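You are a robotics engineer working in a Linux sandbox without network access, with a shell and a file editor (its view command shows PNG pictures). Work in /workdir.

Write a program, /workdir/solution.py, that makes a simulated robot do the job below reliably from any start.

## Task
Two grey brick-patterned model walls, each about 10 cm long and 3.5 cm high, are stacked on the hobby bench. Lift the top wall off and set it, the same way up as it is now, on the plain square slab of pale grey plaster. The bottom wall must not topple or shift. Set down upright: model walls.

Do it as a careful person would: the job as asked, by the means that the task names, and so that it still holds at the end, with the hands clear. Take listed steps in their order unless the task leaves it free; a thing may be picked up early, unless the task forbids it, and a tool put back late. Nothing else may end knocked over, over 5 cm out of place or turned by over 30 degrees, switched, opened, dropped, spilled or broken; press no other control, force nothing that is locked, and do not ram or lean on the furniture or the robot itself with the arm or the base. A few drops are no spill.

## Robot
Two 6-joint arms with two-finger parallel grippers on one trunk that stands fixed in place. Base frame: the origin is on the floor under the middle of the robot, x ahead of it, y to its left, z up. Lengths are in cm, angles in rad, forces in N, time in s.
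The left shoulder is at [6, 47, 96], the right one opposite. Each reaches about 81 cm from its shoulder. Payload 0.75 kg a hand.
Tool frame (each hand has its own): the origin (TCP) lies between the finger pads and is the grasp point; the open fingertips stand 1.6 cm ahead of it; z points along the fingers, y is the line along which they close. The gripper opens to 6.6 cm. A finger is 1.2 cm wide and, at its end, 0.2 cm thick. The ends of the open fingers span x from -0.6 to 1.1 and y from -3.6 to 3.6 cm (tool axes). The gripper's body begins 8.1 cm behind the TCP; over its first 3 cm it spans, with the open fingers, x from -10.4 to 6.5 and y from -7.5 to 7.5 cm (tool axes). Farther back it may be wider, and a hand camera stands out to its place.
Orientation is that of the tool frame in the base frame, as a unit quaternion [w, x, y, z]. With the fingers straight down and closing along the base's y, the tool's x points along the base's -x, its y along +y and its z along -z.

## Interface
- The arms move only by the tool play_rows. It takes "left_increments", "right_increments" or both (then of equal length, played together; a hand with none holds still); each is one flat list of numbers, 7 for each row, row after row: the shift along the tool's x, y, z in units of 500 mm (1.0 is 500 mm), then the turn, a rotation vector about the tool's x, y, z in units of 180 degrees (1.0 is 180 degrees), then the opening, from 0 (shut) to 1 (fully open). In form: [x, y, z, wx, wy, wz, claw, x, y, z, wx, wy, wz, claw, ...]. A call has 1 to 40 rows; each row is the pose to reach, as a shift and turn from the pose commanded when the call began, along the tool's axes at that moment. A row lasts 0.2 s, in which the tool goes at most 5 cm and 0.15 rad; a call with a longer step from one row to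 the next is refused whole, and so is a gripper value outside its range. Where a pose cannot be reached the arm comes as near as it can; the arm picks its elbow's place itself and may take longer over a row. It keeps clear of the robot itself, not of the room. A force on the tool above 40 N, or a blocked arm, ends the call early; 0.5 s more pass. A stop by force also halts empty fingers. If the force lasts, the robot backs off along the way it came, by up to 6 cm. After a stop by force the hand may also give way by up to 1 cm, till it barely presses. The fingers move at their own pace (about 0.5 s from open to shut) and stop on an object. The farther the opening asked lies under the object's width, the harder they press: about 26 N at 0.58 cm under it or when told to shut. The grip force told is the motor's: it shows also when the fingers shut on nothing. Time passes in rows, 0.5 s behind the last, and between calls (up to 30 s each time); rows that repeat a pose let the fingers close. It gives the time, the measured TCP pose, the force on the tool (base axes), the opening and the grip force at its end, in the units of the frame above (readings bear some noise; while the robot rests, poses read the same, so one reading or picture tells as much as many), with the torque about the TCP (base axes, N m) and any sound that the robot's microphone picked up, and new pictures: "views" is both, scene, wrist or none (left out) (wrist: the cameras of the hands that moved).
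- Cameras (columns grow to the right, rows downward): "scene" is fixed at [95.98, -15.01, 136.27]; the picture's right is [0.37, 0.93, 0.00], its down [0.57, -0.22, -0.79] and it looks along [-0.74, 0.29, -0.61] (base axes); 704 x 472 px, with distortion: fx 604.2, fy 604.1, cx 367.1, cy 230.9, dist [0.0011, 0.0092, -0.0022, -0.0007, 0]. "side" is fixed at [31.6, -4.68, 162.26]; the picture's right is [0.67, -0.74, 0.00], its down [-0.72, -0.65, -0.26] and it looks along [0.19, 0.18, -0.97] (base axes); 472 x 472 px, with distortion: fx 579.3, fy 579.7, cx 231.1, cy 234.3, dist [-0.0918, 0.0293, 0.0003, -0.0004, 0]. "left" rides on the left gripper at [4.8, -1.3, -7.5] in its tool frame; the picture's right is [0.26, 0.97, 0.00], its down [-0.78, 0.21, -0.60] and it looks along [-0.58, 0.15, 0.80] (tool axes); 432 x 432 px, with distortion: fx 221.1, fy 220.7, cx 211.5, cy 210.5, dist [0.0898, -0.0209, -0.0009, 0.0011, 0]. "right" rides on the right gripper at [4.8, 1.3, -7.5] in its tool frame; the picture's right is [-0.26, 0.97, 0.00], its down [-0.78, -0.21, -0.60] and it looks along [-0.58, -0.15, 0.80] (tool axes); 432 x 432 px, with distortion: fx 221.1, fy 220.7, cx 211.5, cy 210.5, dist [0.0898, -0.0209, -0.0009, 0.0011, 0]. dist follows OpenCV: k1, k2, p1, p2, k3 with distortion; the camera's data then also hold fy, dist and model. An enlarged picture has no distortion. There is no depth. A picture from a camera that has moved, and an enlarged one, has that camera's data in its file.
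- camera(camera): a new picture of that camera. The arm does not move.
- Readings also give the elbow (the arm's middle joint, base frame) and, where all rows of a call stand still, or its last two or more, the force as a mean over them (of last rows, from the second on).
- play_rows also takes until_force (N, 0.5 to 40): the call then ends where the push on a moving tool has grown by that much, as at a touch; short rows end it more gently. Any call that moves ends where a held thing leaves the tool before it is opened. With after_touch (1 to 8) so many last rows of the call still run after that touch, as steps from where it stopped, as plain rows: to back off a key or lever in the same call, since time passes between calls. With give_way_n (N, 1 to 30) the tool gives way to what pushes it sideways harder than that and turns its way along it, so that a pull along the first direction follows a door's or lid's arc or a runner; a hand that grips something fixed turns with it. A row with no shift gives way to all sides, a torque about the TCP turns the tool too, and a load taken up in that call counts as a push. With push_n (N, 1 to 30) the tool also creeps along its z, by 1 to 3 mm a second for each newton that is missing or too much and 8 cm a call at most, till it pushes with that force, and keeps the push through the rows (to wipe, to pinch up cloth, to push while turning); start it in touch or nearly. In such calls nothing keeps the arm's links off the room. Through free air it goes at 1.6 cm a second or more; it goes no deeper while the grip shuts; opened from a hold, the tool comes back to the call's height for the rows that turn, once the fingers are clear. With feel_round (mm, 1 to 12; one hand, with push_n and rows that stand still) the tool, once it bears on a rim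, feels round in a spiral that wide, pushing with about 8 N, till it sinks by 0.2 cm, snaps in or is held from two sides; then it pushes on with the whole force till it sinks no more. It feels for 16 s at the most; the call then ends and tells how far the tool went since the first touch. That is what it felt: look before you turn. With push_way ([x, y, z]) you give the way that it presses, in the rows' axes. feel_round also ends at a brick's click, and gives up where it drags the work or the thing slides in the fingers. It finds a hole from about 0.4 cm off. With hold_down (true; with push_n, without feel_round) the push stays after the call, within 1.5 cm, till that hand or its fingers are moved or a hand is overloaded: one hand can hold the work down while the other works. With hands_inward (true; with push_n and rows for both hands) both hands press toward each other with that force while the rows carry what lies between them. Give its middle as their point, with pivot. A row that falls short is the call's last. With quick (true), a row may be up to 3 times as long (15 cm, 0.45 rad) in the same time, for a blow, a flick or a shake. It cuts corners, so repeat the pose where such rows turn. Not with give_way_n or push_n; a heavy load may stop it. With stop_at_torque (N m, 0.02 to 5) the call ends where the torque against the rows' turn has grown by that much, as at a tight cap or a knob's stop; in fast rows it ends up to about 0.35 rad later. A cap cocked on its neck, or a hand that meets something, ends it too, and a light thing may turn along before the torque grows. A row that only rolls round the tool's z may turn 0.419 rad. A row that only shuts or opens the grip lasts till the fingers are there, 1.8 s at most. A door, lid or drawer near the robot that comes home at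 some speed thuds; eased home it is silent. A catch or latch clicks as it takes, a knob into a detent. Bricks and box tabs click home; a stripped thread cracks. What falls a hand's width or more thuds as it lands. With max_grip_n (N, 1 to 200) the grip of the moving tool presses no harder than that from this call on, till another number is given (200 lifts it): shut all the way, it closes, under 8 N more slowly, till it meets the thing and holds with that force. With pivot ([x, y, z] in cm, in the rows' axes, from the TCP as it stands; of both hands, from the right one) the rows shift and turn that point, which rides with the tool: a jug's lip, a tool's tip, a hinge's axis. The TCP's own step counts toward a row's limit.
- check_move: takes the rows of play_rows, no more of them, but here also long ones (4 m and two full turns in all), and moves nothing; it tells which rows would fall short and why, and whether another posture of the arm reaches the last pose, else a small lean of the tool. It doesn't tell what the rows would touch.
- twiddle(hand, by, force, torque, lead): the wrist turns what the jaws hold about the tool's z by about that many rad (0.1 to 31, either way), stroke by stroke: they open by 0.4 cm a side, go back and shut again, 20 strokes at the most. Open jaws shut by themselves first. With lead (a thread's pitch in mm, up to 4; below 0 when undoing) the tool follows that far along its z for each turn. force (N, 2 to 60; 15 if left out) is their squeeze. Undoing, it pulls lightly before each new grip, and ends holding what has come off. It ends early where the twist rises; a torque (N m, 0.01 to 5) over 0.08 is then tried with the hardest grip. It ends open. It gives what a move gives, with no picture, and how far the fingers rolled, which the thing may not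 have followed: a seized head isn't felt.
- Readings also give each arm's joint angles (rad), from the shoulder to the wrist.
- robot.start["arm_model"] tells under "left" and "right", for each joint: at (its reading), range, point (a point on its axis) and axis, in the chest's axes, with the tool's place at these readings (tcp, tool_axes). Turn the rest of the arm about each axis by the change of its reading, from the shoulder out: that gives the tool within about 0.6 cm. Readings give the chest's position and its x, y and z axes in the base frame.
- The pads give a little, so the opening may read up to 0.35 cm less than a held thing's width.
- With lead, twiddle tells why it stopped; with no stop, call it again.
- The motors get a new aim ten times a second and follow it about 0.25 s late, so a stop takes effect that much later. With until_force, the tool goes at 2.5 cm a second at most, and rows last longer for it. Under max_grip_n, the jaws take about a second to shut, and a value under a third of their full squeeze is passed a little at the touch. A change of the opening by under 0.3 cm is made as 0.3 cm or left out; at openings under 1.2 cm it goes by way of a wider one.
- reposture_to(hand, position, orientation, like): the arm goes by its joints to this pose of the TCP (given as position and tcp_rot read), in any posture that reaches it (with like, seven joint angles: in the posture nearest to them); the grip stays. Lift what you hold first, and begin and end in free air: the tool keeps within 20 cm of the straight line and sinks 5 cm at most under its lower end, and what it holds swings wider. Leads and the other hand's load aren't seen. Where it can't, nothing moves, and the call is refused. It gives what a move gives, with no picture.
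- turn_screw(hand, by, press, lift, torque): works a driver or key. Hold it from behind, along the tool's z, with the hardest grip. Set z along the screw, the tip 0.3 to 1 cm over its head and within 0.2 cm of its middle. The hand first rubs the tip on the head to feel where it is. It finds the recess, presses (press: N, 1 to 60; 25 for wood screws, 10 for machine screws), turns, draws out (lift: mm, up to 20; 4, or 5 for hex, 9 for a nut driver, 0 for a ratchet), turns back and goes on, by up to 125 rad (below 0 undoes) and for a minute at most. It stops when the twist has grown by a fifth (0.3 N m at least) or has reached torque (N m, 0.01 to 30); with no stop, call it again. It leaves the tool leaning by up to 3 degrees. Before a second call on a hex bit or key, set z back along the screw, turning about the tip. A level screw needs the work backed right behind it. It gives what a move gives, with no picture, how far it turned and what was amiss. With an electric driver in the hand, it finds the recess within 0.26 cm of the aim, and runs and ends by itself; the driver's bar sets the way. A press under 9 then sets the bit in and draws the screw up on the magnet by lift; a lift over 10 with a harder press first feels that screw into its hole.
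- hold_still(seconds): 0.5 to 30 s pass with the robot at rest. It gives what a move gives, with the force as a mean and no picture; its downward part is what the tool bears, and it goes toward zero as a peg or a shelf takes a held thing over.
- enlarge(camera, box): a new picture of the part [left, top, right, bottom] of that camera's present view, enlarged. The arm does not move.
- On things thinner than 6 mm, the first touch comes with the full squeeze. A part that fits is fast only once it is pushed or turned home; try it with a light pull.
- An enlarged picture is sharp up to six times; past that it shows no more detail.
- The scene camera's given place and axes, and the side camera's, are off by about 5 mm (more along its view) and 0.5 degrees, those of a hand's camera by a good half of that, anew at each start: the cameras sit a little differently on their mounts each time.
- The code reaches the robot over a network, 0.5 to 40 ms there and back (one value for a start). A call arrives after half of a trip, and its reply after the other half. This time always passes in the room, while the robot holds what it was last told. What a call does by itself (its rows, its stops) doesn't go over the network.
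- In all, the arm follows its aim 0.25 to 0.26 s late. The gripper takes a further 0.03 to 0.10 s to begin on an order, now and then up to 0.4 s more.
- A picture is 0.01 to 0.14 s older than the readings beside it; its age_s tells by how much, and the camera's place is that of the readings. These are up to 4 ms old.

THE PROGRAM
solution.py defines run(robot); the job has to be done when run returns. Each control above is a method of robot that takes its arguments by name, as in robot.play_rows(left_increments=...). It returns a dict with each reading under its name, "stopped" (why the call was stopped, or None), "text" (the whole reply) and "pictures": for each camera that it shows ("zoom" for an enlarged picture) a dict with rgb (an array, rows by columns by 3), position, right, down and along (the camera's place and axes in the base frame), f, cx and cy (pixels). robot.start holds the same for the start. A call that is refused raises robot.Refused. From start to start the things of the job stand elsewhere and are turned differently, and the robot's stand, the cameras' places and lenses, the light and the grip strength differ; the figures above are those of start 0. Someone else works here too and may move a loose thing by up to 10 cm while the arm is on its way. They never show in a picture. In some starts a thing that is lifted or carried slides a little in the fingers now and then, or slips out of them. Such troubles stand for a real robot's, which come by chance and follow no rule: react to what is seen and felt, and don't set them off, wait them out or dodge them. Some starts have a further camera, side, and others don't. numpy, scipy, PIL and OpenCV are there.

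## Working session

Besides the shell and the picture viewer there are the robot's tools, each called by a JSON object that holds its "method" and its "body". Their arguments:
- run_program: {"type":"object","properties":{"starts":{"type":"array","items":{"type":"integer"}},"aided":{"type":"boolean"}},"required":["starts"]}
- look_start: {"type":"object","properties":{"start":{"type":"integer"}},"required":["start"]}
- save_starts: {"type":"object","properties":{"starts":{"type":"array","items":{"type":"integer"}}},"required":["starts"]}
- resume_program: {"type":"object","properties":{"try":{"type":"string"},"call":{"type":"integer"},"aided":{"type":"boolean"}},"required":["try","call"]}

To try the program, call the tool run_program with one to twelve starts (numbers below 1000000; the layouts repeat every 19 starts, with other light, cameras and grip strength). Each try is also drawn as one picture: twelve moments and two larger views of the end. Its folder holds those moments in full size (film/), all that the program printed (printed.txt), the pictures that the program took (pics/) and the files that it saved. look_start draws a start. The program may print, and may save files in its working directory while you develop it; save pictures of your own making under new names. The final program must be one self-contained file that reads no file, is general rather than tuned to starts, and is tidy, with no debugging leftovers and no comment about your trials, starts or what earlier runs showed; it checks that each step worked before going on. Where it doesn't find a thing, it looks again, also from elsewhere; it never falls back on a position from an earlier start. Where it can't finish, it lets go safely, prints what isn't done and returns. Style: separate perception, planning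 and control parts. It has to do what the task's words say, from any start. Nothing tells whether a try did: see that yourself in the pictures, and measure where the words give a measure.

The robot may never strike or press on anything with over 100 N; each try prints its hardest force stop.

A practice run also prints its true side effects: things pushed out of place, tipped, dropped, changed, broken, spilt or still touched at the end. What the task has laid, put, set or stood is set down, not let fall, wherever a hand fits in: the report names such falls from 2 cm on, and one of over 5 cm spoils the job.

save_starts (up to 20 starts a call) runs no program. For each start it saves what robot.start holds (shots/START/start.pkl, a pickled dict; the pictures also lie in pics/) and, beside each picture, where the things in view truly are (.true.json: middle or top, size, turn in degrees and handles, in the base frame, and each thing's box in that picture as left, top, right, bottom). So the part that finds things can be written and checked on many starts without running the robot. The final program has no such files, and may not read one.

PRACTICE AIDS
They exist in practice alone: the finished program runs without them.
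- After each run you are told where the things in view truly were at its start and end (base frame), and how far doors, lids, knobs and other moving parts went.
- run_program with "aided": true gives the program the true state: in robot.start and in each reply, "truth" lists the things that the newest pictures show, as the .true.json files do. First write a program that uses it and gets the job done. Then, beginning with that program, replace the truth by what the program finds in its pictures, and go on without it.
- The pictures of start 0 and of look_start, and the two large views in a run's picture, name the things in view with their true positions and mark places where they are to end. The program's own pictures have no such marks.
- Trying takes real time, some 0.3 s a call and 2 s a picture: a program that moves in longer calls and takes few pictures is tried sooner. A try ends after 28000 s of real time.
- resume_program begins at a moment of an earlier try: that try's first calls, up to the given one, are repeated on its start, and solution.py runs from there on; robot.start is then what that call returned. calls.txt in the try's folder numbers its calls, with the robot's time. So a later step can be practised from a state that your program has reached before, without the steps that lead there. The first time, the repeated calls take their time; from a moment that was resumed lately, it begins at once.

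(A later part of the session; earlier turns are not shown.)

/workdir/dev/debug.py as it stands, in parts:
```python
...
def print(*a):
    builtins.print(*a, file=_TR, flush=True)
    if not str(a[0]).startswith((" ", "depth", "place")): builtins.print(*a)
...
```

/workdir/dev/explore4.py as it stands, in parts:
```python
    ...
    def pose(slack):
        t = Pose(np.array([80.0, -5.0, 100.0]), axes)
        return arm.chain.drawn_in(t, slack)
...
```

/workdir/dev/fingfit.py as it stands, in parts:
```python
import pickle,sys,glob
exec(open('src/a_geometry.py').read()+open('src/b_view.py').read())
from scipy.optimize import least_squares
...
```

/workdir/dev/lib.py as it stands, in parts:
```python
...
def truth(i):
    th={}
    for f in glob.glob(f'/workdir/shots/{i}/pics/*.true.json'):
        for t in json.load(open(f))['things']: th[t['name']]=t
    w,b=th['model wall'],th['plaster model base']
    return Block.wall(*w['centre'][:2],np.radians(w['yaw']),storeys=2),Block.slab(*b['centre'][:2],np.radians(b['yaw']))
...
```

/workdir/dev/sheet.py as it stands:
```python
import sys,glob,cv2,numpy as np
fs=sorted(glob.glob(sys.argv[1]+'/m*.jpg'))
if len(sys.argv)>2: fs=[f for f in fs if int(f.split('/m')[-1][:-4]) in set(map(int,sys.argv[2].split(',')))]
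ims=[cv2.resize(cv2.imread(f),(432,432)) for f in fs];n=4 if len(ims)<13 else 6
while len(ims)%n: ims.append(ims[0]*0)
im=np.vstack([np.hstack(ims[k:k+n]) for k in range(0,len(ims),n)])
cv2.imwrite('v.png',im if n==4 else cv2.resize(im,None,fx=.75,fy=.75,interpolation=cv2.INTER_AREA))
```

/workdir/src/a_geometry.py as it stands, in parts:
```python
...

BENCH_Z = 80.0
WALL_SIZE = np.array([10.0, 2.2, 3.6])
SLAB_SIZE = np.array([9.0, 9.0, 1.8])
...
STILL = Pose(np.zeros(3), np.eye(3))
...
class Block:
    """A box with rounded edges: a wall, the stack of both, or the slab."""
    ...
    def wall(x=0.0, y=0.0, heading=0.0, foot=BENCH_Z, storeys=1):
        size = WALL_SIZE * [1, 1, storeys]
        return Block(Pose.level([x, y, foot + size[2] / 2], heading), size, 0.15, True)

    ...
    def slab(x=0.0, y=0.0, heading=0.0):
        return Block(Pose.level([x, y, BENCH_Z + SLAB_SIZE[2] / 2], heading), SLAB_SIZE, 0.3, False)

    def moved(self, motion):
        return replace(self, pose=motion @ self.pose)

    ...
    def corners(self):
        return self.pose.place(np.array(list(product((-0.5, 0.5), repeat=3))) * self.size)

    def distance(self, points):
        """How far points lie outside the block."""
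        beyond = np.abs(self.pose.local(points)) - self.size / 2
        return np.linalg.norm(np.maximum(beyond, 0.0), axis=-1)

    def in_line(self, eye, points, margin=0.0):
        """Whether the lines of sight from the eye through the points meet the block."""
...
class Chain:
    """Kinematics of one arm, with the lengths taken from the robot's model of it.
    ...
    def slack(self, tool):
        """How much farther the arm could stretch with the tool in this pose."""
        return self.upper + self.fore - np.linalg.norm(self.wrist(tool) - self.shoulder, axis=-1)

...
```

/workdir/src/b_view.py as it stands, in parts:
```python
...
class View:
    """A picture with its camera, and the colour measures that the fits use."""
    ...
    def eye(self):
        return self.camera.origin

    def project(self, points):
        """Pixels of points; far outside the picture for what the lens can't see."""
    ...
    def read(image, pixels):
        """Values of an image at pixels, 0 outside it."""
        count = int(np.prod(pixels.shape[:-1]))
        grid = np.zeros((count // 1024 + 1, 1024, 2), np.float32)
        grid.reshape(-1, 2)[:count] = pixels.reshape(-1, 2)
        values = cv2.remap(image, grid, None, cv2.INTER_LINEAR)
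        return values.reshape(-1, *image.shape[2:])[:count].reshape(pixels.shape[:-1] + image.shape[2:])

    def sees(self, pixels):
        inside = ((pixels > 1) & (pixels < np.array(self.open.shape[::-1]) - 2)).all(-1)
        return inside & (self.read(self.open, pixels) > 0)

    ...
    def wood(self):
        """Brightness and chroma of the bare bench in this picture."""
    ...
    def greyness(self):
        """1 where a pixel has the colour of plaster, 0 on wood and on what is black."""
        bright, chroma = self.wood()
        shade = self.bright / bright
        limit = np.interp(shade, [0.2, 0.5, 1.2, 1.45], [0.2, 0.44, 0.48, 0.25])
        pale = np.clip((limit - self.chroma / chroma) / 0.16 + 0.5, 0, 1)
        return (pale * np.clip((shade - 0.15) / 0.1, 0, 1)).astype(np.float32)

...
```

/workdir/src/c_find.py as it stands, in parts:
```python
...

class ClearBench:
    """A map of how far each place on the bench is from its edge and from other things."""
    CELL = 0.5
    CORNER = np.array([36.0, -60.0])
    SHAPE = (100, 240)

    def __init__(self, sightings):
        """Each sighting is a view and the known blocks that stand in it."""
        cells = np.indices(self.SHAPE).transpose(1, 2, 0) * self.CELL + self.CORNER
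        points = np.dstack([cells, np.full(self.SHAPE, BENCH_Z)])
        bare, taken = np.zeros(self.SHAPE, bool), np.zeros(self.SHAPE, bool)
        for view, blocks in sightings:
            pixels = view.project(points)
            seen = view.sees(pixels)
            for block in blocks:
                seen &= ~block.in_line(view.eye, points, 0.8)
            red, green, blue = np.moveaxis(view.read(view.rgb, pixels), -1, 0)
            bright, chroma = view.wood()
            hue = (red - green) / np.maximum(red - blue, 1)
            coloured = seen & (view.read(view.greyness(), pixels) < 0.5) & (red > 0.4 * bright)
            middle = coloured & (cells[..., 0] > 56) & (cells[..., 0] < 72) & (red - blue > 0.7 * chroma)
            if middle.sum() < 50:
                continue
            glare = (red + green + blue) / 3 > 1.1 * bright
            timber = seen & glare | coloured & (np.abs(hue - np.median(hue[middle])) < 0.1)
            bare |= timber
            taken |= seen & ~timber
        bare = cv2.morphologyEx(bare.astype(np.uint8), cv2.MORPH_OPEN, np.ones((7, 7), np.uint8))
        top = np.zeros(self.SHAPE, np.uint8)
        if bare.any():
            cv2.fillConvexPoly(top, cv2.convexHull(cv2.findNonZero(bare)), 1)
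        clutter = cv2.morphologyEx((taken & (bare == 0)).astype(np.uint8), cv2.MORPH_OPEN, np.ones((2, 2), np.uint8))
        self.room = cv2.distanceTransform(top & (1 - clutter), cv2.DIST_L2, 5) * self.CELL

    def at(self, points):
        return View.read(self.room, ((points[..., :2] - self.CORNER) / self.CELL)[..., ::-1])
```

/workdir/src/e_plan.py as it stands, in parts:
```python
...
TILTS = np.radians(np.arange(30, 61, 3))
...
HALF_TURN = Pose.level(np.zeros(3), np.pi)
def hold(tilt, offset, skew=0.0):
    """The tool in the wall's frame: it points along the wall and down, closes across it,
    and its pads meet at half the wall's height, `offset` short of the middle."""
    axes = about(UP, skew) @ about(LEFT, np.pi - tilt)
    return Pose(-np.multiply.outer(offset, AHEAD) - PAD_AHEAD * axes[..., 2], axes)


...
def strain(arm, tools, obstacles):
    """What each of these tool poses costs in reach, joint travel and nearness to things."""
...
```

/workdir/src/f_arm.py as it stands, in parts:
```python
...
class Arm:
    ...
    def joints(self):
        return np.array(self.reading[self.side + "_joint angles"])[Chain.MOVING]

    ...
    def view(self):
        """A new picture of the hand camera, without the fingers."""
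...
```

```bash
cd /workdir && cat > dev/t3.py <<'E'
exec(open('/workdir/dev/lib.py').read())
from types import SimpleNamespace as NS
np.set_printoptions(suppress=True,precision=1,linewidth=170)
for i in range(19):
    s=pickle.load(open(f'shots/{i}/start.pkl','rb'));T=truth(i)
    x,y=T[0].pose.origin[:2];h=T[0].pose.heading
    w=Block.wall(x,y,h,83.6)
    print(i,x,y,'slab',T[1].pose.origin[:2], s['chest position'])
    for side,end in (('left',STILL),('right',HALF_TURN)):
        ch=Chain(s,side)
        for tilt,off in((39,0),(48,0),(57,0),(48,1.4)):
            sl=np.array([ch.slack(w.pose@end@hold(np.radians(tilt),off,np.radians(k)*(1 if side=='left' else -1))) for k in (0,6,12,19)])
            if sl.max()>1 and (side=='left' or y<6): print('   ',side,tilt,off,sl,ch.joints(w.pose@end@hold(np.radians(tilt),off,0.)))
print(ch.limits)
E
python3 dev/t3.py; python3 dev/test_plan.py
```

```text
0 54.7 15.0 slab [54.9  0.8] [-0.01, 0.0, 96.0]
    left 39 0 [ 8.1  9.4 10.5 11.8] [ 0.4  0.7  1.2  0.8  1.  -1.6]
    left 48 0 [ 9.1 10.6 12.1 13.6] [ 0.3  0.8  1.3  1.   1.  -1.8]
    left 57 0 [ 9.8 11.6 13.2 15. ] [ 0.3  0.8  1.4  1.2  1.1 -1.9]
    left 48 1.4 [ 9.5 11.1 12.5 14.1] [ 0.3  0.7  1.3  1.   1.  -1.8]
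1 51.9 5.0 slab [62.9 -4.4] [0.0, 0.01, 96.01]
    left 39 0 [6.1 7.3 8.3 9.3] [ 0.6  0.8  1.1  0.7  1.  -1.4]
    left 48 0 [ 7.6  9.  10.2 11.5] [ 0.5  0.8  1.2  1.   0.9 -1.6]
    left 57 0 [ 8.7 10.3 11.7 13.2] [ 0.5  0.8  1.3  1.2  0.9 -1.8]
    left 48 1.4 [ 8.3  9.7 10.9 12.2] [ 0.5  0.8  1.3  1.   0.9 -1.6]
    right 39 0 [0.3 1.3 2.2 3. ] [ 0.7  1.2  0.4  0.6  1.2 -1. ]
    right 48 0 [2.  3.2 4.3 5.3] [ 0.7  1.1  0.7  0.8  0.9 -1.2]
    right 57 0 [3.3 4.7 6.  7.2] [ 0.6  1.   0.9  1.1  0.9 -1.5]
    right 48 1.4 [2.8 4.1 5.2 6.3] [ 0.6  1.   0.8  0.8  0.9 -1.3]
2 61.7 15.0 slab [53.5  0.2] [0.0, -0.02, 96.0]
    left 39 0 [1.6 2.8 4.1 5.4] [ 0.3  1.1  0.7  0.7  1.3 -1.4]
    left 48 0 [2.5 4.  5.5 7.1] [ 0.3  1.   0.8  0.9  1.2 -1.6]
    left 57 0 [3.1 4.9 6.6 8.4] [ 0.3  1.   0.8  1.1  1.2 -1.7]
    left 48 1.4 [2.8 4.4 5.9 7.5] [ 0.3  1.   0.8  0.9  1.2 -1.6]
3 58.0 11.2 slab [56.6 -2.8] [-0.0, -0.01, 96.0]
    left 39 0 [3.6 4.9 6.  7.3] [ 0.4  0.9  0.9  0.7  1.1 -1.4]
    left 48 0 [4.7 6.2 7.6 9.1] [ 0.4  0.9  1.   0.9  1.1 -1.6]
    left 57 0 [ 5.5  7.3  8.9 10.6] [ 0.3  0.9  1.1  1.1  1.1 -1.8]
    left 48 1.4 [5.2 6.7 8.2 9.7] [ 0.3  0.9  1.   0.9  1.1 -1.6]
4 58.0 7.0 slab [ 65.1 -11.2] [-0.02, 0.02, 95.99]
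    left 39 0 [1.8 3.  4.1 5.3] [ 0.5  1.   0.7  0.7  1.2 -1.3]
    left 48 0 [3.1 4.5 5.8 7.2] [ 0.4  1.   0.8  0.9  1.1 -1.5]
    left 57 0 [4.  5.6 7.2 8.8] [ 0.4  1.   0.9  1.1  1.1 -1.7]
    left 48 1.4 [3.6 5.1 6.5 7.9] [ 0.4  1.   0.9  0.9  1.1 -1.5]
5 67.2 15.0 slab [58.6 -2.8] [0.02, 0.0, 96.01]
    left 48 0 [-2.8 -1.3  0.2  1.9] [ 0.3  1.3  0.2  0.8  1.4 -1.4]
    left 57 0 [-2.2 -0.4  1.3  3.1] [ 0.2  1.4  0.2  1.   1.4 -1.4]
    left 48 1.4 [-2.5 -0.9  0.6  2.3] [ 0.2  1.3  0.2  0.8  1.4 -1.4]
6 53.9 15.0 slab [ 55.9 -15.6] [0.01, -0.0, 96.0]
    left 39 0 [ 8.9 10.1 11.3 12.5] [ 0.4  0.7  1.3  0.8  1.  -1.6]
    left 48 0 [ 9.9 11.4 12.8 14.4] [ 0.3  0.7  1.4  1.   1.  -1.8]
    left 57 0 [10.6 12.4 14.  15.8] [ 0.3  0.8  1.4  1.2  1.  -2. ]
    left 48 1.4 [10.3 11.9 13.3 14.9] [ 0.3  0.7  1.4  1.   1.  -1.8]
7 58.0 5.0 slab [63.1 -8.8] [0.0, 0.02, 95.99]
    left 39 0 [0.9 2.1 3.2 4.3] [ 0.5  1.1  0.5  0.6  1.2 -1.2]
    left 48 0 [2.2 3.6 4.9 6.3] [ 0.5  1.   0.7  0.8  1.1 -1.4]
    left 57 0 [3.2 4.8 6.3 7.9] [ 0.4  1.   0.8  1.1  1.  -1.6]
    left 48 1.4 [2.8 4.3 5.6 7. ] [ 0.4  1.   0.8  0.9  1.1 -1.5]
    right 57 0 [-1.7 -0.2  1.1  2.5] [ 0.6  1.4  0.2  0.9  1.1 -1.2]
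    right 48 1.4 [-2.1 -0.8  0.4  1.6] [ 0.6  1.3  0.2  0.7  1.2 -1.1]
8 58.0 16.1 slab [65.9 -8. ] [-0.0, -0.02, 95.99]
    left 39 0 [5.4 6.7 7.9 9.2] [ 0.3  0.8  1.   0.7  1.1 -1.5]
    left 48 0 [ 6.3  7.9  9.3 10.9] [ 0.3  0.9  1.1  0.9  1.1 -1.7]
    left 57 0 [ 7.   8.7 10.4 12.3] [ 0.2  0.9  1.2  1.1  1.1 -1.9]
    left 48 1.4 [ 6.7  8.3  9.7 11.4] [ 0.3  0.8  1.1  0.9  1.1 -1.7]
9 63.0 14.8 slab [ 60.6 -15.4] [0.0, 0.01, 95.99]
    left 39 0 [0.3 1.5 2.8 4.1] [ 0.3  1.2  0.4  0.7  1.4 -1.3]
    left 48 0 [1.1 2.7 4.2 5.8] [ 0.3  1.1  0.6  0.8  1.3 -1.5]
    left 57 0 [1.8 3.5 5.2 7.1] [ 0.2  1.1  0.7  1.   1.2 -1.6]
    left 48 1.4 [1.5 3.1 4.6 6.2] [ 0.3  1.1  0.6  0.9  1.3 -1.5]
10 58.0 12.7 slab [ 58.1 -12.4] [0.01, -0.0, 96.01]
    left 39 0 [4.2 5.5 6.6 7.9] [ 0.4  0.9  0.9  0.7  1.1 -1.4]
    left 48 0 [5.3 6.8 8.2 9.7] [ 0.3  0.9  1.   0.9  1.1 -1.6]
    left 57 0 [ 6.   7.8  9.4 11.2] [ 0.3  0.9  1.1  1.1  1.1 -1.8]
    left 48 1.4 [ 5.7  7.2  8.7 10.2] [ 0.3  0.9  1.1  0.9  1.1 -1.7]
11 58.0 23.7 slab [59.8  1.5] [-0.0, -0.01, 96.01]
    left 39 0 [ 7.3  8.7 10.  11.4] [ 0.2  0.8  1.2  0.7  1.2 -1.7]
    left 48 0 [ 7.9  9.5 11.1 12.8] [ 0.1  0.8  1.2  0.9  1.2 -1.8]
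    left 57 0 [ 8.3 10.1 11.9 13.9] [ 0.1  0.8  1.3  1.1  1.2 -2. ]
    left 48 1.4 [ 8.1  9.7 11.3 13.1] [ 0.1  0.8  1.2  0.9  1.2 -1.9]
12 58.0 3.4 slab [ 64.2 -19.3] [0.02, -0.01, 96.0]
    left 39 0 [0.2 1.3 2.4 3.4] [ 0.5  1.2  0.3  0.6  1.3 -1.1]
    left 48 0 [1.5 2.9 4.2 5.5] [ 0.5  1.1  0.6  0.8  1.1 -1.4]
    left 57 0 [2.5 4.1 5.6 7.2] [ 0.5  1.1  0.8  1.1  1.  -1.6]
    left 48 1.4 [2.2 3.6 4.9 6.2] [ 0.5  1.   0.7  0.8  1.1 -1.4]
    right 48 0 [-2.  -0.7  0.5  1.7] [ 0.6  1.3  0.2  0.7  1.2 -1.1]
    right 57 0 [-0.8  0.7  2.1  3.4] [ 0.6  1.4  0.2  0.9  1.1 -1.2]
    right 48 1.4 [-1.2  0.1  1.3  2.5] [ 0.6  1.3  0.2  0.7  1.2 -1.1]
13 58.0 5.0 slab [ 60.7 -20.2] [-0.0, 0.01, 96.0]
    left 39 0 [0.9 2.1 3.2 4.3] [ 0.5  1.1  0.5  0.6  1.2 -1.2]
    left 48 0 [2.2 3.6 4.9 6.3] [ 0.5  1.   0.7  0.8  1.1 -1.4]
    left 57 0 [3.2 4.8 6.3 7.9] [ 0.4  1.   0.8  1.1  1.  -1.6]
    left 48 1.4 [2.8 4.3 5.6 7. ] [ 0.4  1.   0.8  0.9  1.1 -1.5]
    right 57 0 [-1.7 -0.2  1.2  2.5] [ 0.6  1.4  0.2  0.9  1.1 -1.2]
    right 48 1.4 [-2.1 -0.8  0.4  1.6] [ 0.6  1.3  0.2  0.7  1.2 -1.1]
14 53.9 10.0 slab [ 58.6 -10.6] [0.01, 0.01, 96.0]
    left 39 0 [ 6.8  8.   9.2 10.3] [ 0.5  0.8  1.2  0.7  1.  -1.5]
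    left 48 0 [ 8.1  9.5 10.9 12.3] [ 0.4  0.8  1.2  1.   1.  -1.7]
    left 57 0 [ 9.  10.6 12.2 13.9] [ 0.4  0.8  1.3  1.2  1.  -1.9]
    left 48 1.4 [ 8.6 10.1 11.5 12.9] [ 0.4  0.8  1.3  1.   1.  -1.7]
15 58.0 12.8 slab [55.4  0. ] [0.01, 0.0, 96.0]
    left 39 0 [4.3 5.5 6.7 7.9] [ 0.4  0.9  1.   0.7  1.1 -1.5]
    left 48 0 [5.3 6.8 8.2 9.8] [ 0.3  0.9  1.   0.9  1.1 -1.6]
    left 57 0 [ 6.1  7.8  9.4 11.2] [ 0.3  0.9  1.1  1.1  1.1 -1.8]
    left 48 1.4 [ 5.8  7.3  8.7 10.3] [ 0.3  0.9  1.1  0.9  1.1 -1.7]
16 63.1 10.0 slab [ 64.7 -19.4] [0.0, -0.01, 95.99]
    left 39 0 [-1.5 -0.3  0.9  2.2] [ 0.4  1.3  0.2  0.6  1.4 -1.2]
    left 48 0 [-0.4  1.1  2.5  4. ] [ 0.4  1.3  0.2  0.8  1.3 -1.3]
    left 57 0 [0.3 2.  3.7 5.4] [ 0.3  1.3  0.4  1.   1.3 -1.5]
    left 48 1.4 [0.  1.5 3.  4.5] [ 0.3  1.3  0.3  0.8  1.3 -1.3]
17 58.0 14.9 slab [ 64.3 -12.9] [-0.01, -0.02, 96.01]
    left 39 0 [5.  6.3 7.5 8.8] [ 0.3  0.9  1.   0.7  1.1 -1.5]
    left 48 0 [ 6.   7.5  8.9 10.5] [ 0.3  0.9  1.1  0.9  1.1 -1.7]
    left 57 0 [ 6.6  8.4 10.1 11.9] [ 0.3  0.9  1.1  1.1  1.1 -1.8]
    left 48 1.4 [ 6.4  7.9  9.4 11. ] [ 0.3  0.9  1.1  0.9  1.1 -1.7]
18 53.7 10.0 slab [ 60.4 -13.8] [-0.01, 0.01, 96.01]
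    left 39 0 [ 7.   8.2  9.3 10.5] [ 0.5  0.8  1.2  0.7  1.  -1.5]
    left 48 0 [ 8.2  9.7 11.  12.5] [ 0.4  0.8  1.3  1.   1.  -1.7]
    left 57 0 [ 9.1 10.8 12.4 14. ] [ 0.4  0.8  1.3  1.2  1.  -1.9]
    left 48 1.4 [ 8.8 10.3 11.6 13.1] [ 0.4  0.8  1.3  1.   1.  -1.7]
[[-3.1  3.1]
 [-1.8  1.2]
 [ 0.   3.1]
 [-3.1  3.1]
 [-1.8  2.2]
 [-3.1  3.1]]
0 wall 54.7,15.0 slab [54.9  0.8] | left tilt 39 off 0.0 skew 0 slack 8.1 -> [54.9  0.8 83.6] hd -56 slack 6.1 c 0.9 0.0s
1 wall 51.9,5.0 slab [62.9 -4.4] | right tilt 45 off 0.7 skew 0 slack 1.9 -> [62.9 -4.4 83.6] hd 52 slack 4.4 c 1.9 0.2s
2 wall 61.7,15.0 slab [53.5  0.2] | left tilt 42 off 0.0 skew 0 slack 1.9 -> [53.5  0.2 83.6] hd -68 slack 6.5 c 0.7 0.0s
3 wall 58.0,11.2 slab [56.6 -2.8] | left tilt 42 off 0.0 skew 0 slack 4.0 -> [56.6 -2.8 83.6] hd -48 slack 3.6 c 2.1 0.1s
4 wall 58.0,7.0 slab [ 65.1 -11.2] | left tilt 36 off 0.7 skew 0 slack 1.7 -> [53.  -3.6 81.8] hd -80 slack 2.0 c 18.6 | right tilt 39 off 0.0 skew -2 slack 3.1 -> [ 65.1 -11.2  83.6] hd 32 slack 4.7 c 1.8 0.5s
5 wall 67.2,15.0 slab [58.6 -2.8] | left tilt 48 off 0.0 skew 19 slack 1.9 -> [58.6 -2.8 83.6] hd -60 slack 3.0 c 2.6 0.0s
6 wall 53.9,15.0 slab [ 55.9 -15.6] | left tilt 45 off 0.0 skew 0 slack 9.6 -> [54.  -3.6 81.8] hd -80 slack 2.7 c 17.3 | right tilt 42 off 0.0 skew -4 slack 3.1 -> [ 55.9 -15.6  83.6] hd 68 slack 12.3 c 0.5 0.4s
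7 wall 58.0,5.0 slab [63.1 -8.8] | right tilt 54 off 0.7 skew -19 slack 2.4 -> [63.1 -8.8 83.6] hd 60 slack 7.3 c 1.0 0.2s
8 wall 58.0,16.1 slab [65.9 -8. ] | left tilt 45 off 0.0 skew 0 slack 6.0 -> [54.  -3.6 81.8] hd -80 slack 2.8 c 18.8 | right tilt 42 off 0.0 skew -9 slack 4.1 -> [65.9 -8.  83.6] hd 40 slack 3.0 c 2.6 0.5s
9 wall 63.0,14.8 slab [ 60.6 -15.4] NONE 0.1s
10 wall 58.0,12.7 slab [ 58.1 -12.4] | left tilt 36 off 0.0 skew 0 slack 3.8 -> [53.   0.  81.8] hd -90 slack 2.2 c 17.0 | right tilt 42 off 0.0 skew 0 slack 3.2 -> [ 58.1 -12.4  83.6] hd 64 slack 9.7 c 0.4 0.4s
11 wall 58.0,23.7 slab [59.8  1.5] | left tilt 42 off 0.0 skew 0 slack 7.5 -> [59.8  1.5 83.6] hd -52 slack 3.8 c 1.9 0.0s
12 wall 58.0,3.4 slab [ 64.2 -19.3] | right tilt 51 off 0.7 skew -15 slack 2.0 -> [ 64.2 -19.3  83.6] hd 56 slack 10.2 c 0.3 0.2s
13 wall 58.0,5.0 slab [ 60.7 -20.2] | right tilt 54 off 0.7 skew -19 slack 2.4 -> [ 60.7 -20.2  83.6] hd 68 slack 11.5 c 0.1 0.2s
14 wall 53.9,10.0 slab [ 58.6 -10.6] | right tilt 54 off 0.7 skew -19 slack 2.3 -> [ 58.6 -10.6  83.6] hd 72 slack 9.7 c 0.6 0.1s
15 wall 58.0,12.8 slab [55.4  0. ] | left tilt 39 off 0.0 skew 0 slack 4.3 -> [55.4  0.  83.6] hd -56 slack 5.2 c 1.1 0.0s
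16 wall 63.1,10.0 slab [ 64.7 -19.4] | left tilt 48 off 0.7 skew 9 slack 2.0 -> [54.  -4.8 81.8] hd -80 slack 3.1 c 16.0 | right tilt 42 off 0.0 skew -2 slack 3.2 -> [ 64.7 -19.4  83.6] hd 52 slack 7.9 c 0.7 0.5s
17 wall 58.0,14.9 slab [ 64.3 -12.9] | left tilt 45 off 0.0 skew 0 slack 5.7 -> [53.  -4.8 81.8] hd -80 slack 2.8 c 15.8 | right tilt 39 off 0.0 skew 0 slack 3.3 -> [ 64.3 -12.9  83.6] hd 44 slack 5.7 c 1.2 0.6s
18 wall 53.7,10.0 slab [ 60.4 -13.8] | right tilt 60 off 0.7 skew -15 slack 2.8 -> [ 60.4 -13.8  83.6] hd 60 slack 12.7 c 0.2 0.2s
```

```bash
cd /workdir && cat dev/test_map.py; python3 - <<'E'
import cv2,numpy as np
ims=[cv2.imread(f'shots/{i}/pics/000_scene.png') for i in (9,28,6,16)]
ims=[cv2.resize(i,(704,472)) for i in ims]
cv2.imwrite('v.png',np.vstack([np.hstack(ims[:2]),np.hstack(ims[2:])]))
E
```

```text
exec(open('/workdir/dev/lib.py').read())
ims=[]
for i in range(60):
    s=pickle.load(open(f'shots/{i}/start.pkl','rb'));v=View(s['pictures']['scene']);T=truth(i)
    B=[search(v,m,((44,76),(-45,45)))[0] for m in(Block.wall(storeys=2),Block.slab())]
    e=[np.linalg.norm(b.pose.origin-t.pose.origin) for (sc,b),t in zip(B,T)]
    if max(e)>3.2 or min(B[0][0],B[1][0])<.62: print(i,np.round(e,1),[round(float(b[0]),2) for b in B])
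    v.camera=v.camera.shifted(T[0].pose.origin-B[0][1].pose.origin);d=Pose(T[0].pose.origin-B[0][1].pose.origin,np.eye(3))
    m=ClearBench([(v,[b.moved(d) for _,b in B])]);im=cv2.applyColorMap(np.clip(m.room*30,0,255).astype(np.uint8),cv2.COLORMAP_HOT)
    for t in T: cv2.polylines(im,[cv2.convexHull(((t.corners()[:,:2]-m.CORNER)/m.CELL)[:,::-1].astype(np.int32))],True,(255,0,0))
    im[28,::4]=(0,255,0);cv2.putText(im,str(i),(40,14),0,.5,(255,255,255));ims.append(im[:,40:200])
cv2.imwrite('v.png',np.vstack([np.hstack(ims[k*10:k*10+10]) for k in range(6)]))
```

View /workdir/v.png

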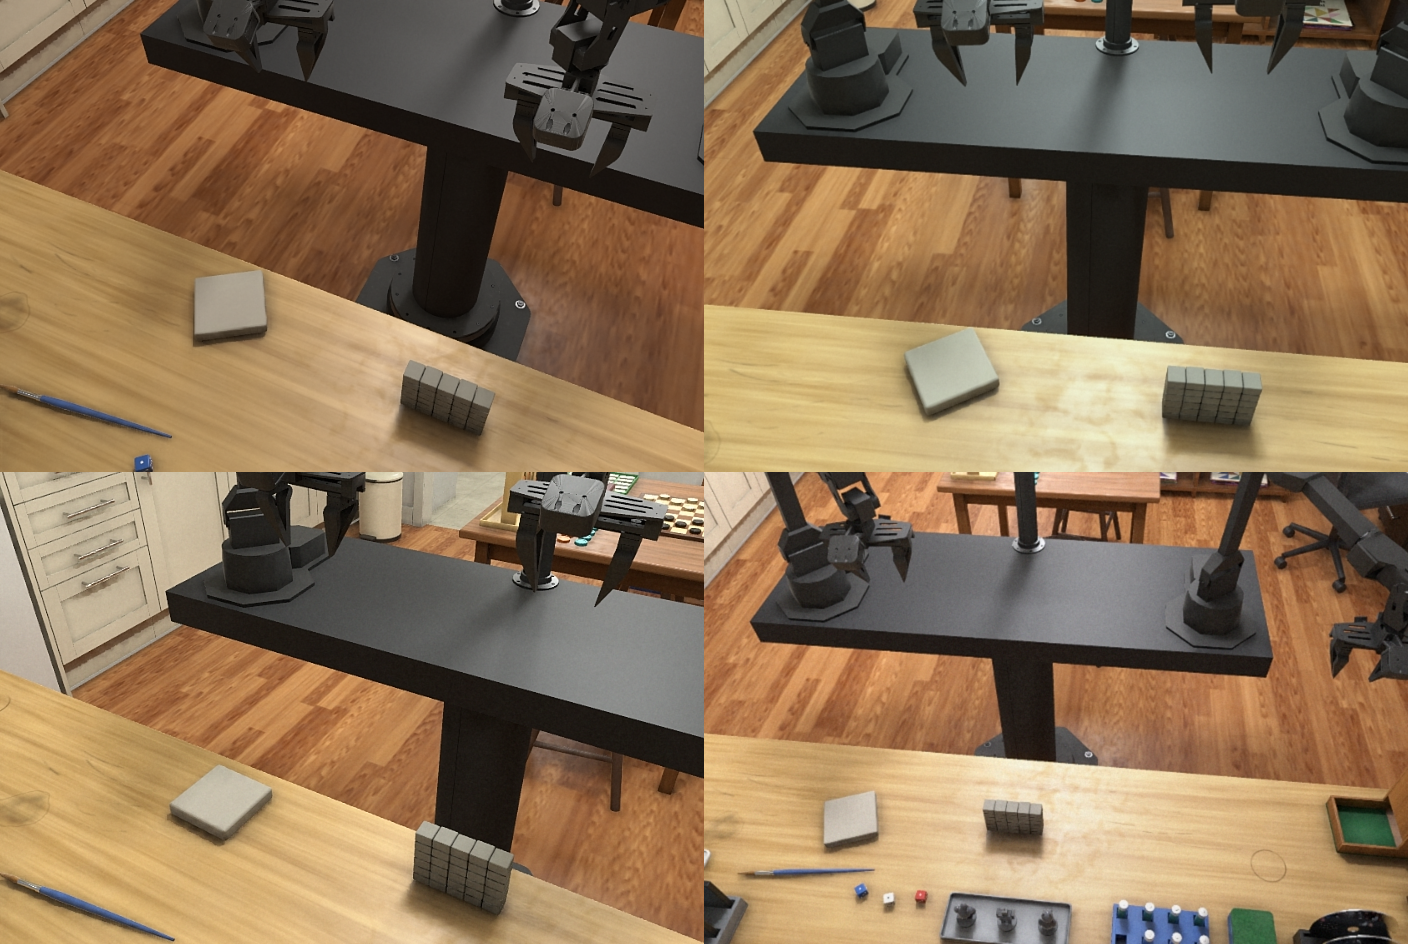

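```bash
cd /workdir && python3 - <<'E'
import re
s=open('src/c_find.py').read()
i=s.index('class ClearBench:')
s=s[:i]+'''class ClearBench:
    """A map of how far each place on the bench is from its front edge and from other things."""
    CELL = 0.5
    CORNER = np.array([36.0, -60.0])
    SHAPE = (100, 240)

    def __init__(self, view, blocks):
        """The blocks are the known things that stand in the view; they don't count as clutter."""
        cells = np.indices(self.SHAPE).transpose(1, 2, 0) * self.CELL + self.CORNER
        points = np.dstack([cells, np.full(self.SHAPE, BENCH_Z)])
        pixels = view.project(points)
        seen = view.sees(pixels)
        for block in blocks:
            seen &= ~block.in_line(view.eye, points, 0.8)
        red, green, blue = np.moveaxis(view.read(view.rgb, pixels), -1, 0)
        bright, chroma = view.wood()
        hue = (red - green) / np.maximum(red - blue, 1)
        coloured = seen & (view.read(view.greyness(), pixels) < 0.5) & (red > 0.4 * bright)
        middle = coloured & (cells[..., 0] > 56) & (cells[..., 0] < 72) & (red - blue > 0.7 * chroma)
        off_hue = np.abs(hue - np.median(hue[middle])) if middle.any() else np.ones(self.SHAPE)
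        glare = (red + green + blue) / 3 > 1.1 * bright
        timber = seen & glare | coloured & (off_hue < 0.1)
        bare = cv2.morphologyEx(timber.astype(np.uint8), cv2.MORPH_OPEN, np.ones((7, 7), np.uint8))
        top = np.zeros(self.SHAPE, np.uint8)
        if bare.any():
            cv2.fillConvexPoly(top, cv2.convexHull(cv2.findNonZero(bare)), 1)
        clutter = cv2.morphologyEx((seen & ~timber).astype(np.uint8), cv2.MORPH_OPEN, np.ones((2, 2), np.uint8))
        inside = self.behind_edge(cells, seen, np.where(coloured, np.maximum(1 - off_hue / 0.2, 0), glare))
        self.room = cv2.distanceTransform(top & (1 - clutter) & inside, cv2.DIST_L2, 5) * self.CELL

    @staticmethod
    def behind_edge(cells, seen, benchlike):
        """The cells beyond the straight line across which the picture changes most from floor to bench."""
        x, y = cells[seen].T
        lines = []
        for slope in np.linspace(-0.12, 0.12, 25):
            bands = np.digitize(x - slope * y, np.arange(40.0, 64.0, 0.25))
            counts, sums = (np.convolve(np.bincount(bands, values, 97)[1:96], np.ones(6), "valid")
                            for values in (None, benchlike[seen]))
            means = sums / np.maximum(counts, 1)
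            steps = (means[6:] - means[:-6]) * (np.minimum(counts[6:], counts[:-6]) > 60)
            lines.append((steps.max(), slope, 41.5 + 0.25 * np.argmax(steps)))
        step, slope, edge = max(lines)
        ClearBench.dbg = step, slope, edge
        return cells[..., 0] - slope * cells[..., 1] > (edge if step > 0.2 else 0.0)

    def at(self, points):
        return View.read(self.room, ((points[..., :2] - self.CORNER) / self.CELL)[..., ::-1])
'''
open('src/c_find.py','w').write(s)
t=open('dev/test_map.py').read().replace("m=ClearBench([(v,[b.moved(d) for _,b in B])]);","m=ClearBench(v,[b.moved(d) for _,b in B]);print(i,np.round(m.dbg,2),end=' | ');")
open('dev/test_map.py','w').write(t)
t=open('dev/test_plan.py').read().replace("ClearBench([(v,[b.moved(d) for _,b in B])])","ClearBench(v,[b.moved(d) for _,b in B])")
open('dev/test_plan.py','w').write(t)
E
python3 dev/test_map.py
```

```text
0 [ 0.71  0.01 48.  ] | 1 [ 0.75  0.01 48.  ] | 2 [ 0.67 -0.01 46.25] | 3 [ 0.8   0.   48.25] | 4 [ 0.75  0.01 47.75] | 5 [ 0.68  0.   47.75] | 6 [ 0.73  0.   48.25] | 7 [ 0.42  0.01 46.75] | 8 [ 0.46 -0.01 48.25] | 9 [ 0.78  0.   53.25] | 10 [ 0.55 -0.01 47.75] | 11 [ 0.53 -0.02 48.25] | 12 [ 0.59  0.   47.25] | 13 [ 0.65  0.   47.75] | 14 [ 0.73  0.01 48.  ] | 15 [ 0.74 -0.01 48.25] | 16 [ 0.57 -0.01 48.25] | 17 [ 0.68  0.01 47.25] | 18 [ 0.63 -0.01 48.  ] | 19 [ 0.58  0.   48.25] | 20 [ 0.76  0.01 48.  ] | 21 [ 0.79  0.   47.75] | 22 [ 0.66  0.01 48.  ] | 23 [ 0.53  0.   47.75] | 24 [ 0.8   0.01 48.25] | 25 [ 0.81  0.   48.25] | 26 [ 0.59 -0.01 48.  ] | 27 [ 0.37 -0.01 45.25] | 28 [ 0.63 -0.01 53.5 ] | 29 [ 0.79  0.01 48.  ] | 30 [ 0.68 -0.01 48.  ] | 31 [ 0.76 -0.01 48.  ] | 32 [ 0.73  0.   48.25] | 33 [ 0.76 -0.01 48.  ] | 34 [ 0.61 -0.01 48.  ] | 35 [ 0.83  0.   48.25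] | 36 [ 0.36  0.   45.75] | 37 [ 0.81 -0.01 48.  ] | 38 [ 0.77  0.   48.25] | 39 [ 0.79  0.01 48.  ] | 40 [ 0.74  0.01 48.  ] | 41 [ 0.58  0.   48.25] | 42 [ 0.74 -0.01 48.25] | 43 [ 0.72 -0.01 48.  ] | 44 [ 0.74 -0.01 48.  ] | 45 [ 0.58  0.01 48.25] | 46 [ 0.28 -0.02 44.75] | 47 [ 0.75  0.   53.25] | 48 [ 0.75  0.   47.75] | 49 [ 0.79  0.   48.25] | 50 [ 0.77  0.01 48.  ] | 51 [ 0.56  0.   47.75] | 52 [ 0.75 -0.01 48.25] | 53 [ 0.67  0.   48.25] | 54 [ 0.51 -0.01 46.5 ] | 55 [ 0.7  -0.01 48.  ] | 56 [ 0.72  0.01 48.  ] | 57 [ 0.78  0.   48.25] | 58 [ 0.86  0.   48.25] | 59 [ 0.79  0.   48.25] | 
```

View /workdir/v.png

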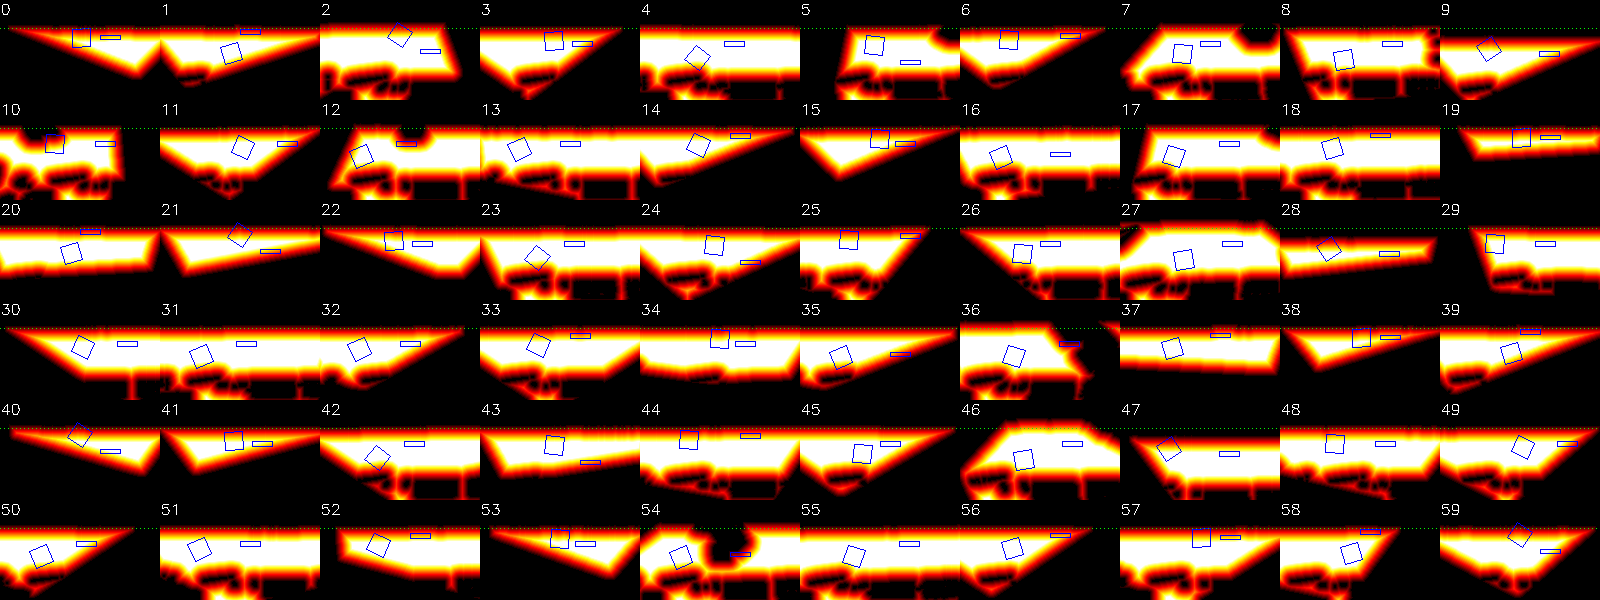

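```bash
cd /workdir && python3 - <<'E'
import pickle,cv2,numpy as np
for i,e in ((2,46.25),(7,46.75),(27,45.25),(36,45.75),(46,44.75),(54,46.5),(12,47.25),(17,47.25),(8,48.25),(10,47.75)):
    p=pickle.load(open(f'shots/{i}/start.pkl','rb'))['pictures']['scene']['position']
    print(i,e,p,'thickness %.1f'%((48-e)*(p[2]-80)/(e-p[0])))
ims=[cv2.resize(cv2.imread(f'shots/{i}/pics/000_scene.png'),(600,400)) for i in (46,27,36,54)]
cv2.imwrite('v.png',np.vstack([np.hstack(ims[:2]),np.hstack(ims[2:])]))
E
```

```text
2 46.25 [ 25.25  62.27 129.19] thickness 4.1
7 46.75 [ 21.52 -42.56 150.32] thickness 3.5
27 45.25 [  1.79  80.36 158.86] thickness 5.0
36 45.75 [  2.74  85.7  153.97] thickness 3.9
46 44.75 [ 14.49 -51.16 135.81] thickness 6.0
54 46.5 [ 10.99 -35.16 164.16] thickness 3.6
12 47.25 [ 30.35 -39.71 168.69] thickness 3.9
17 47.25 [ 30.93 -83.32 163.7 ] thickness 3.8
8 48.25 [108.26  28.71 171.28] thickness 0.4
10 47.75 [ 41.88  55.7  141.23] thickness 2.6
```

View /workdir/v.png

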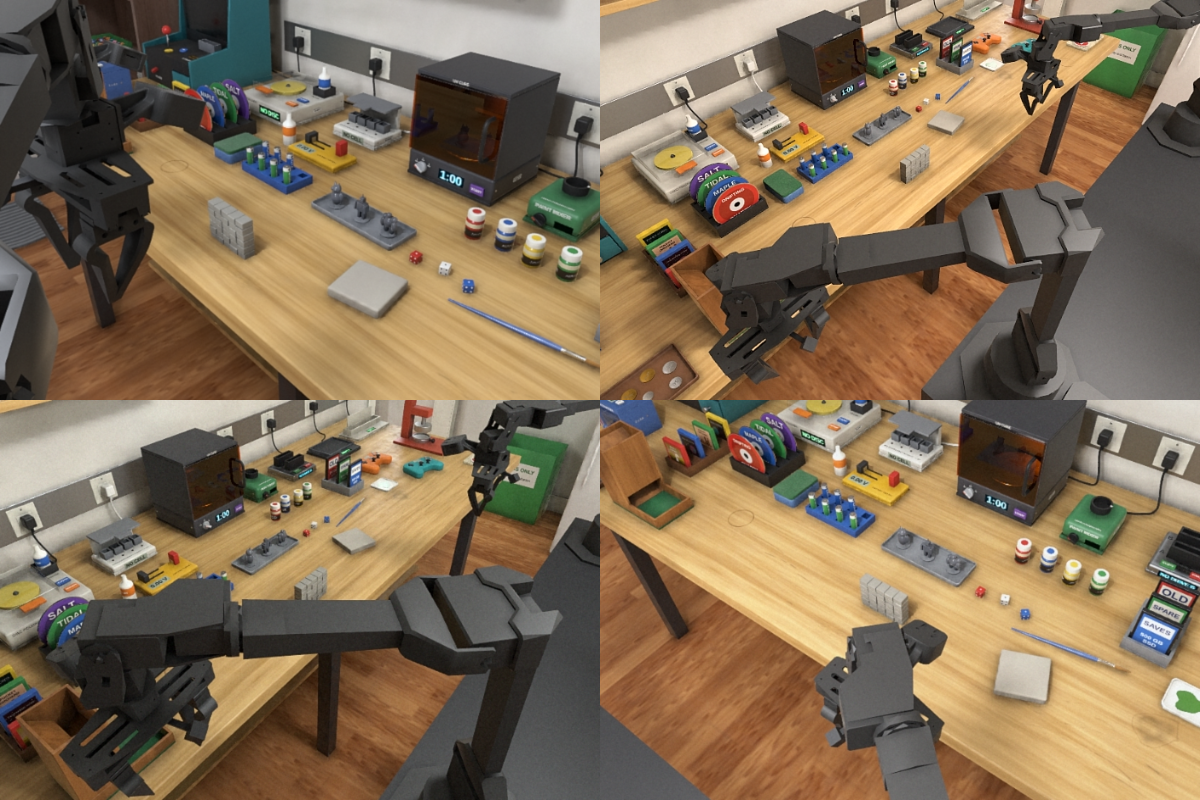

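```bash
cd /workdir && python3 - <<'E'
s=open('src/c_find.py').read()
s=s.replace('''        inside = self.behind_edge(cells, seen, np.where(coloured, np.maximum(1 - off_hue / 0.2, 0), glare))
''','''        slope, edge = self.front_edge(cells[seen], np.where(coloured, np.maximum(1 - off_hue / 0.2, 0), glare)[seen])
        edge += BENCH_THICKNESS * max(edge - view.eye[0], 0.0) / (view.eye[2] - BENCH_Z)
        inside = cells[..., 0] > edge + slope * cells[..., 1]
''')
s=s.replace('''    def behind_edge(cells, seen, benchlike):
        """The cells beyond the straight line across which the picture changes most from floor to bench."""
        x, y = cells[seen].T
''','''    def front_edge(cells, benchlike):
        """Slope and x of the straight line across which the picture changes most from floor to bench."""
        x, y = cells.T
''').replace("for values in (None, benchlike[seen]))","for values in (None, benchlike))").replace('''        ClearBench.dbg = step, slope, edge
        return cells[..., 0] - slope * cells[..., 1] > (edge if step > 0.2 else 0.0)
''','''        return (slope, edge) if step > 0.2 else (0.0, 0.0)
''')
open('src/c_find.py','w').write(s)
s=open('src/a_geometry.py').read()
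s=s.replace("BENCH_Z = 80.0\n","BENCH_Z, BENCH_THICKNESS = 80.0, 4.5\n")
open('src/a_geometry.py','w').write(s)
t=open('dev/test_map.py').read().replace("print(i,np.round(m.dbg,2),end=' | ');","")
open('dev/test_map.py','w').write(t)
E
cat > dev/t4.py <<'E'
exec(open('/workdir/dev/lib.py').read())
from types import SimpleNamespace as NS
i=9
s=pickle.load(open(f'shots/{i}/start.pkl','rb'));T=truth(i)
x,y=T[0].pose.origin[:2];h=T[0].pose.heading
base=Block.wall(x,y,h);slab=T[1]
L,R=[NS(side=k,chain=Chain(s,k),as_read=lambda t:t) for k in('left','right')]
for x in (55.5,56.5,57.5):
  for y in (1,-1,-3):
    best=[]
    for hd in np.radians(np.arange(-110,-60,5)):
        w=Block.wall(x,y,hd).pose[None]
        def f(arm,tools):
            c=strain(arm,tools,[base,slab])[0]
            return (arm.chain.slack(tools)[0] if np.isfinite(c) else -9)
        for off in (0.,):
            l=max((f(L,w@hold(t,off)),np.degrees(t)) for t in TILTS)
            r=max((f(R,w@HALF_TURN@hold(t,off,k)),np.degrees(t),np.degrees(k)) for t in TILTS for k in np.radians([0,-12,-24]))
            best.append((min(l[0],r[0]),np.degrees(hd),*l,*r))
    print(x,y,np.array(max(best)), 'room', slab.distance(Block.wall(x,y,np.radians(max(best)[1])).corners()).min())
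E
python3 dev/t4.py
```

```text
55.5 1 [  3.64 -80.     3.64  42.     4.39  48.   -24.  ] room 6.999527884281193
55.5 -1 [  4.56 -75.     6.04  57.     4.56  48.   -24.  ] room 5.259313981702535
55.5 -3 [  4.88 -75.     4.88  57.     5.62  48.   -24.  ] room 3.581972845811686
56.5 1 [  2.2  -80.     2.2   39.     3.58  48.   -24.  ] room 6.455101782165588
56.5 -1 [  3.72 -75.     5.21  57.     3.72  48.   -24.  ] room 4.7146749466875075
56.5 -3 [  4.07 -75.     4.07  57.     4.76  48.   -24.  ] room 3.0373338107966594
57.5 1 [ -9.   -65.     7.32  57.    -9.    60.     0.  ] room 6.14450846084691
57.5 -1 [ -9.   -65.     6.17  57.    -9.    60.     0.  ] room 4.3131899630941914
57.5 -3 [ -9.   -65.     4.97  57.    -9.    60.     0.  ] room 2.4839114114836107
```

```bash
cd /workdir && python3 dev/sheet.py runs/009_start5; grep -h "measure" runs/00[89]*/trace.txt | awk '{print $2,$NF}' | sort | awk '{a[$1]=a[$1]" "$2} END{for(k in a) print k,a[k]}'
```

```text
the  one
wall  0.57 0.60 0.65 0.68 0.69 0.69 0.70 0.70 0.70 0.70 0.74 0.75 0.76 0.76 0.77 0.77 0.78 0.78 0.78 0.79 0.80 0.81 0.82 0.82 0.83 0.83 0.83 0.83 0.83 0.84 0.84 0.85 0.85 0.85 0.86 0.87 0.87 0.88 0.88 0.88 0.89 0.89 0.90 0.90 0.90 0.90 0.91 0.91 0.91 0.91 0.91 0.91 0.91 0.92 0.92 0.92 0.92 0.92 0.93 0.94 0.94 0.95 0.95 0.95 0.95 0.96 0.96 0.96 0.98 1.00 1.00 1.00 1.00
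slab  0.00 0.00 0.84 0.87 0.90 0.94 0.94 0.94 0.95 0.95 0.95 0.96 0.96 0.97 0.97 0.97 0.97 0.97 0.97 0.97 0.98 0.98 0.98 0.98 0.98 0.99 0.99 0.99 0.99 1.00
stack  0.66 0.67 0.69 0.71 0.73 0.77 0.77 0.78 0.78 0.79 0.79 0.79 0.80 0.83 0.85 0.85 0.87 0.87 0.92 0.92 0.93 0.94 0.95 0.95 0.95 0.95 0.96 0.96 0.97 0.97 0.98 0.98 0.98 0.99 0.99 0.99
```

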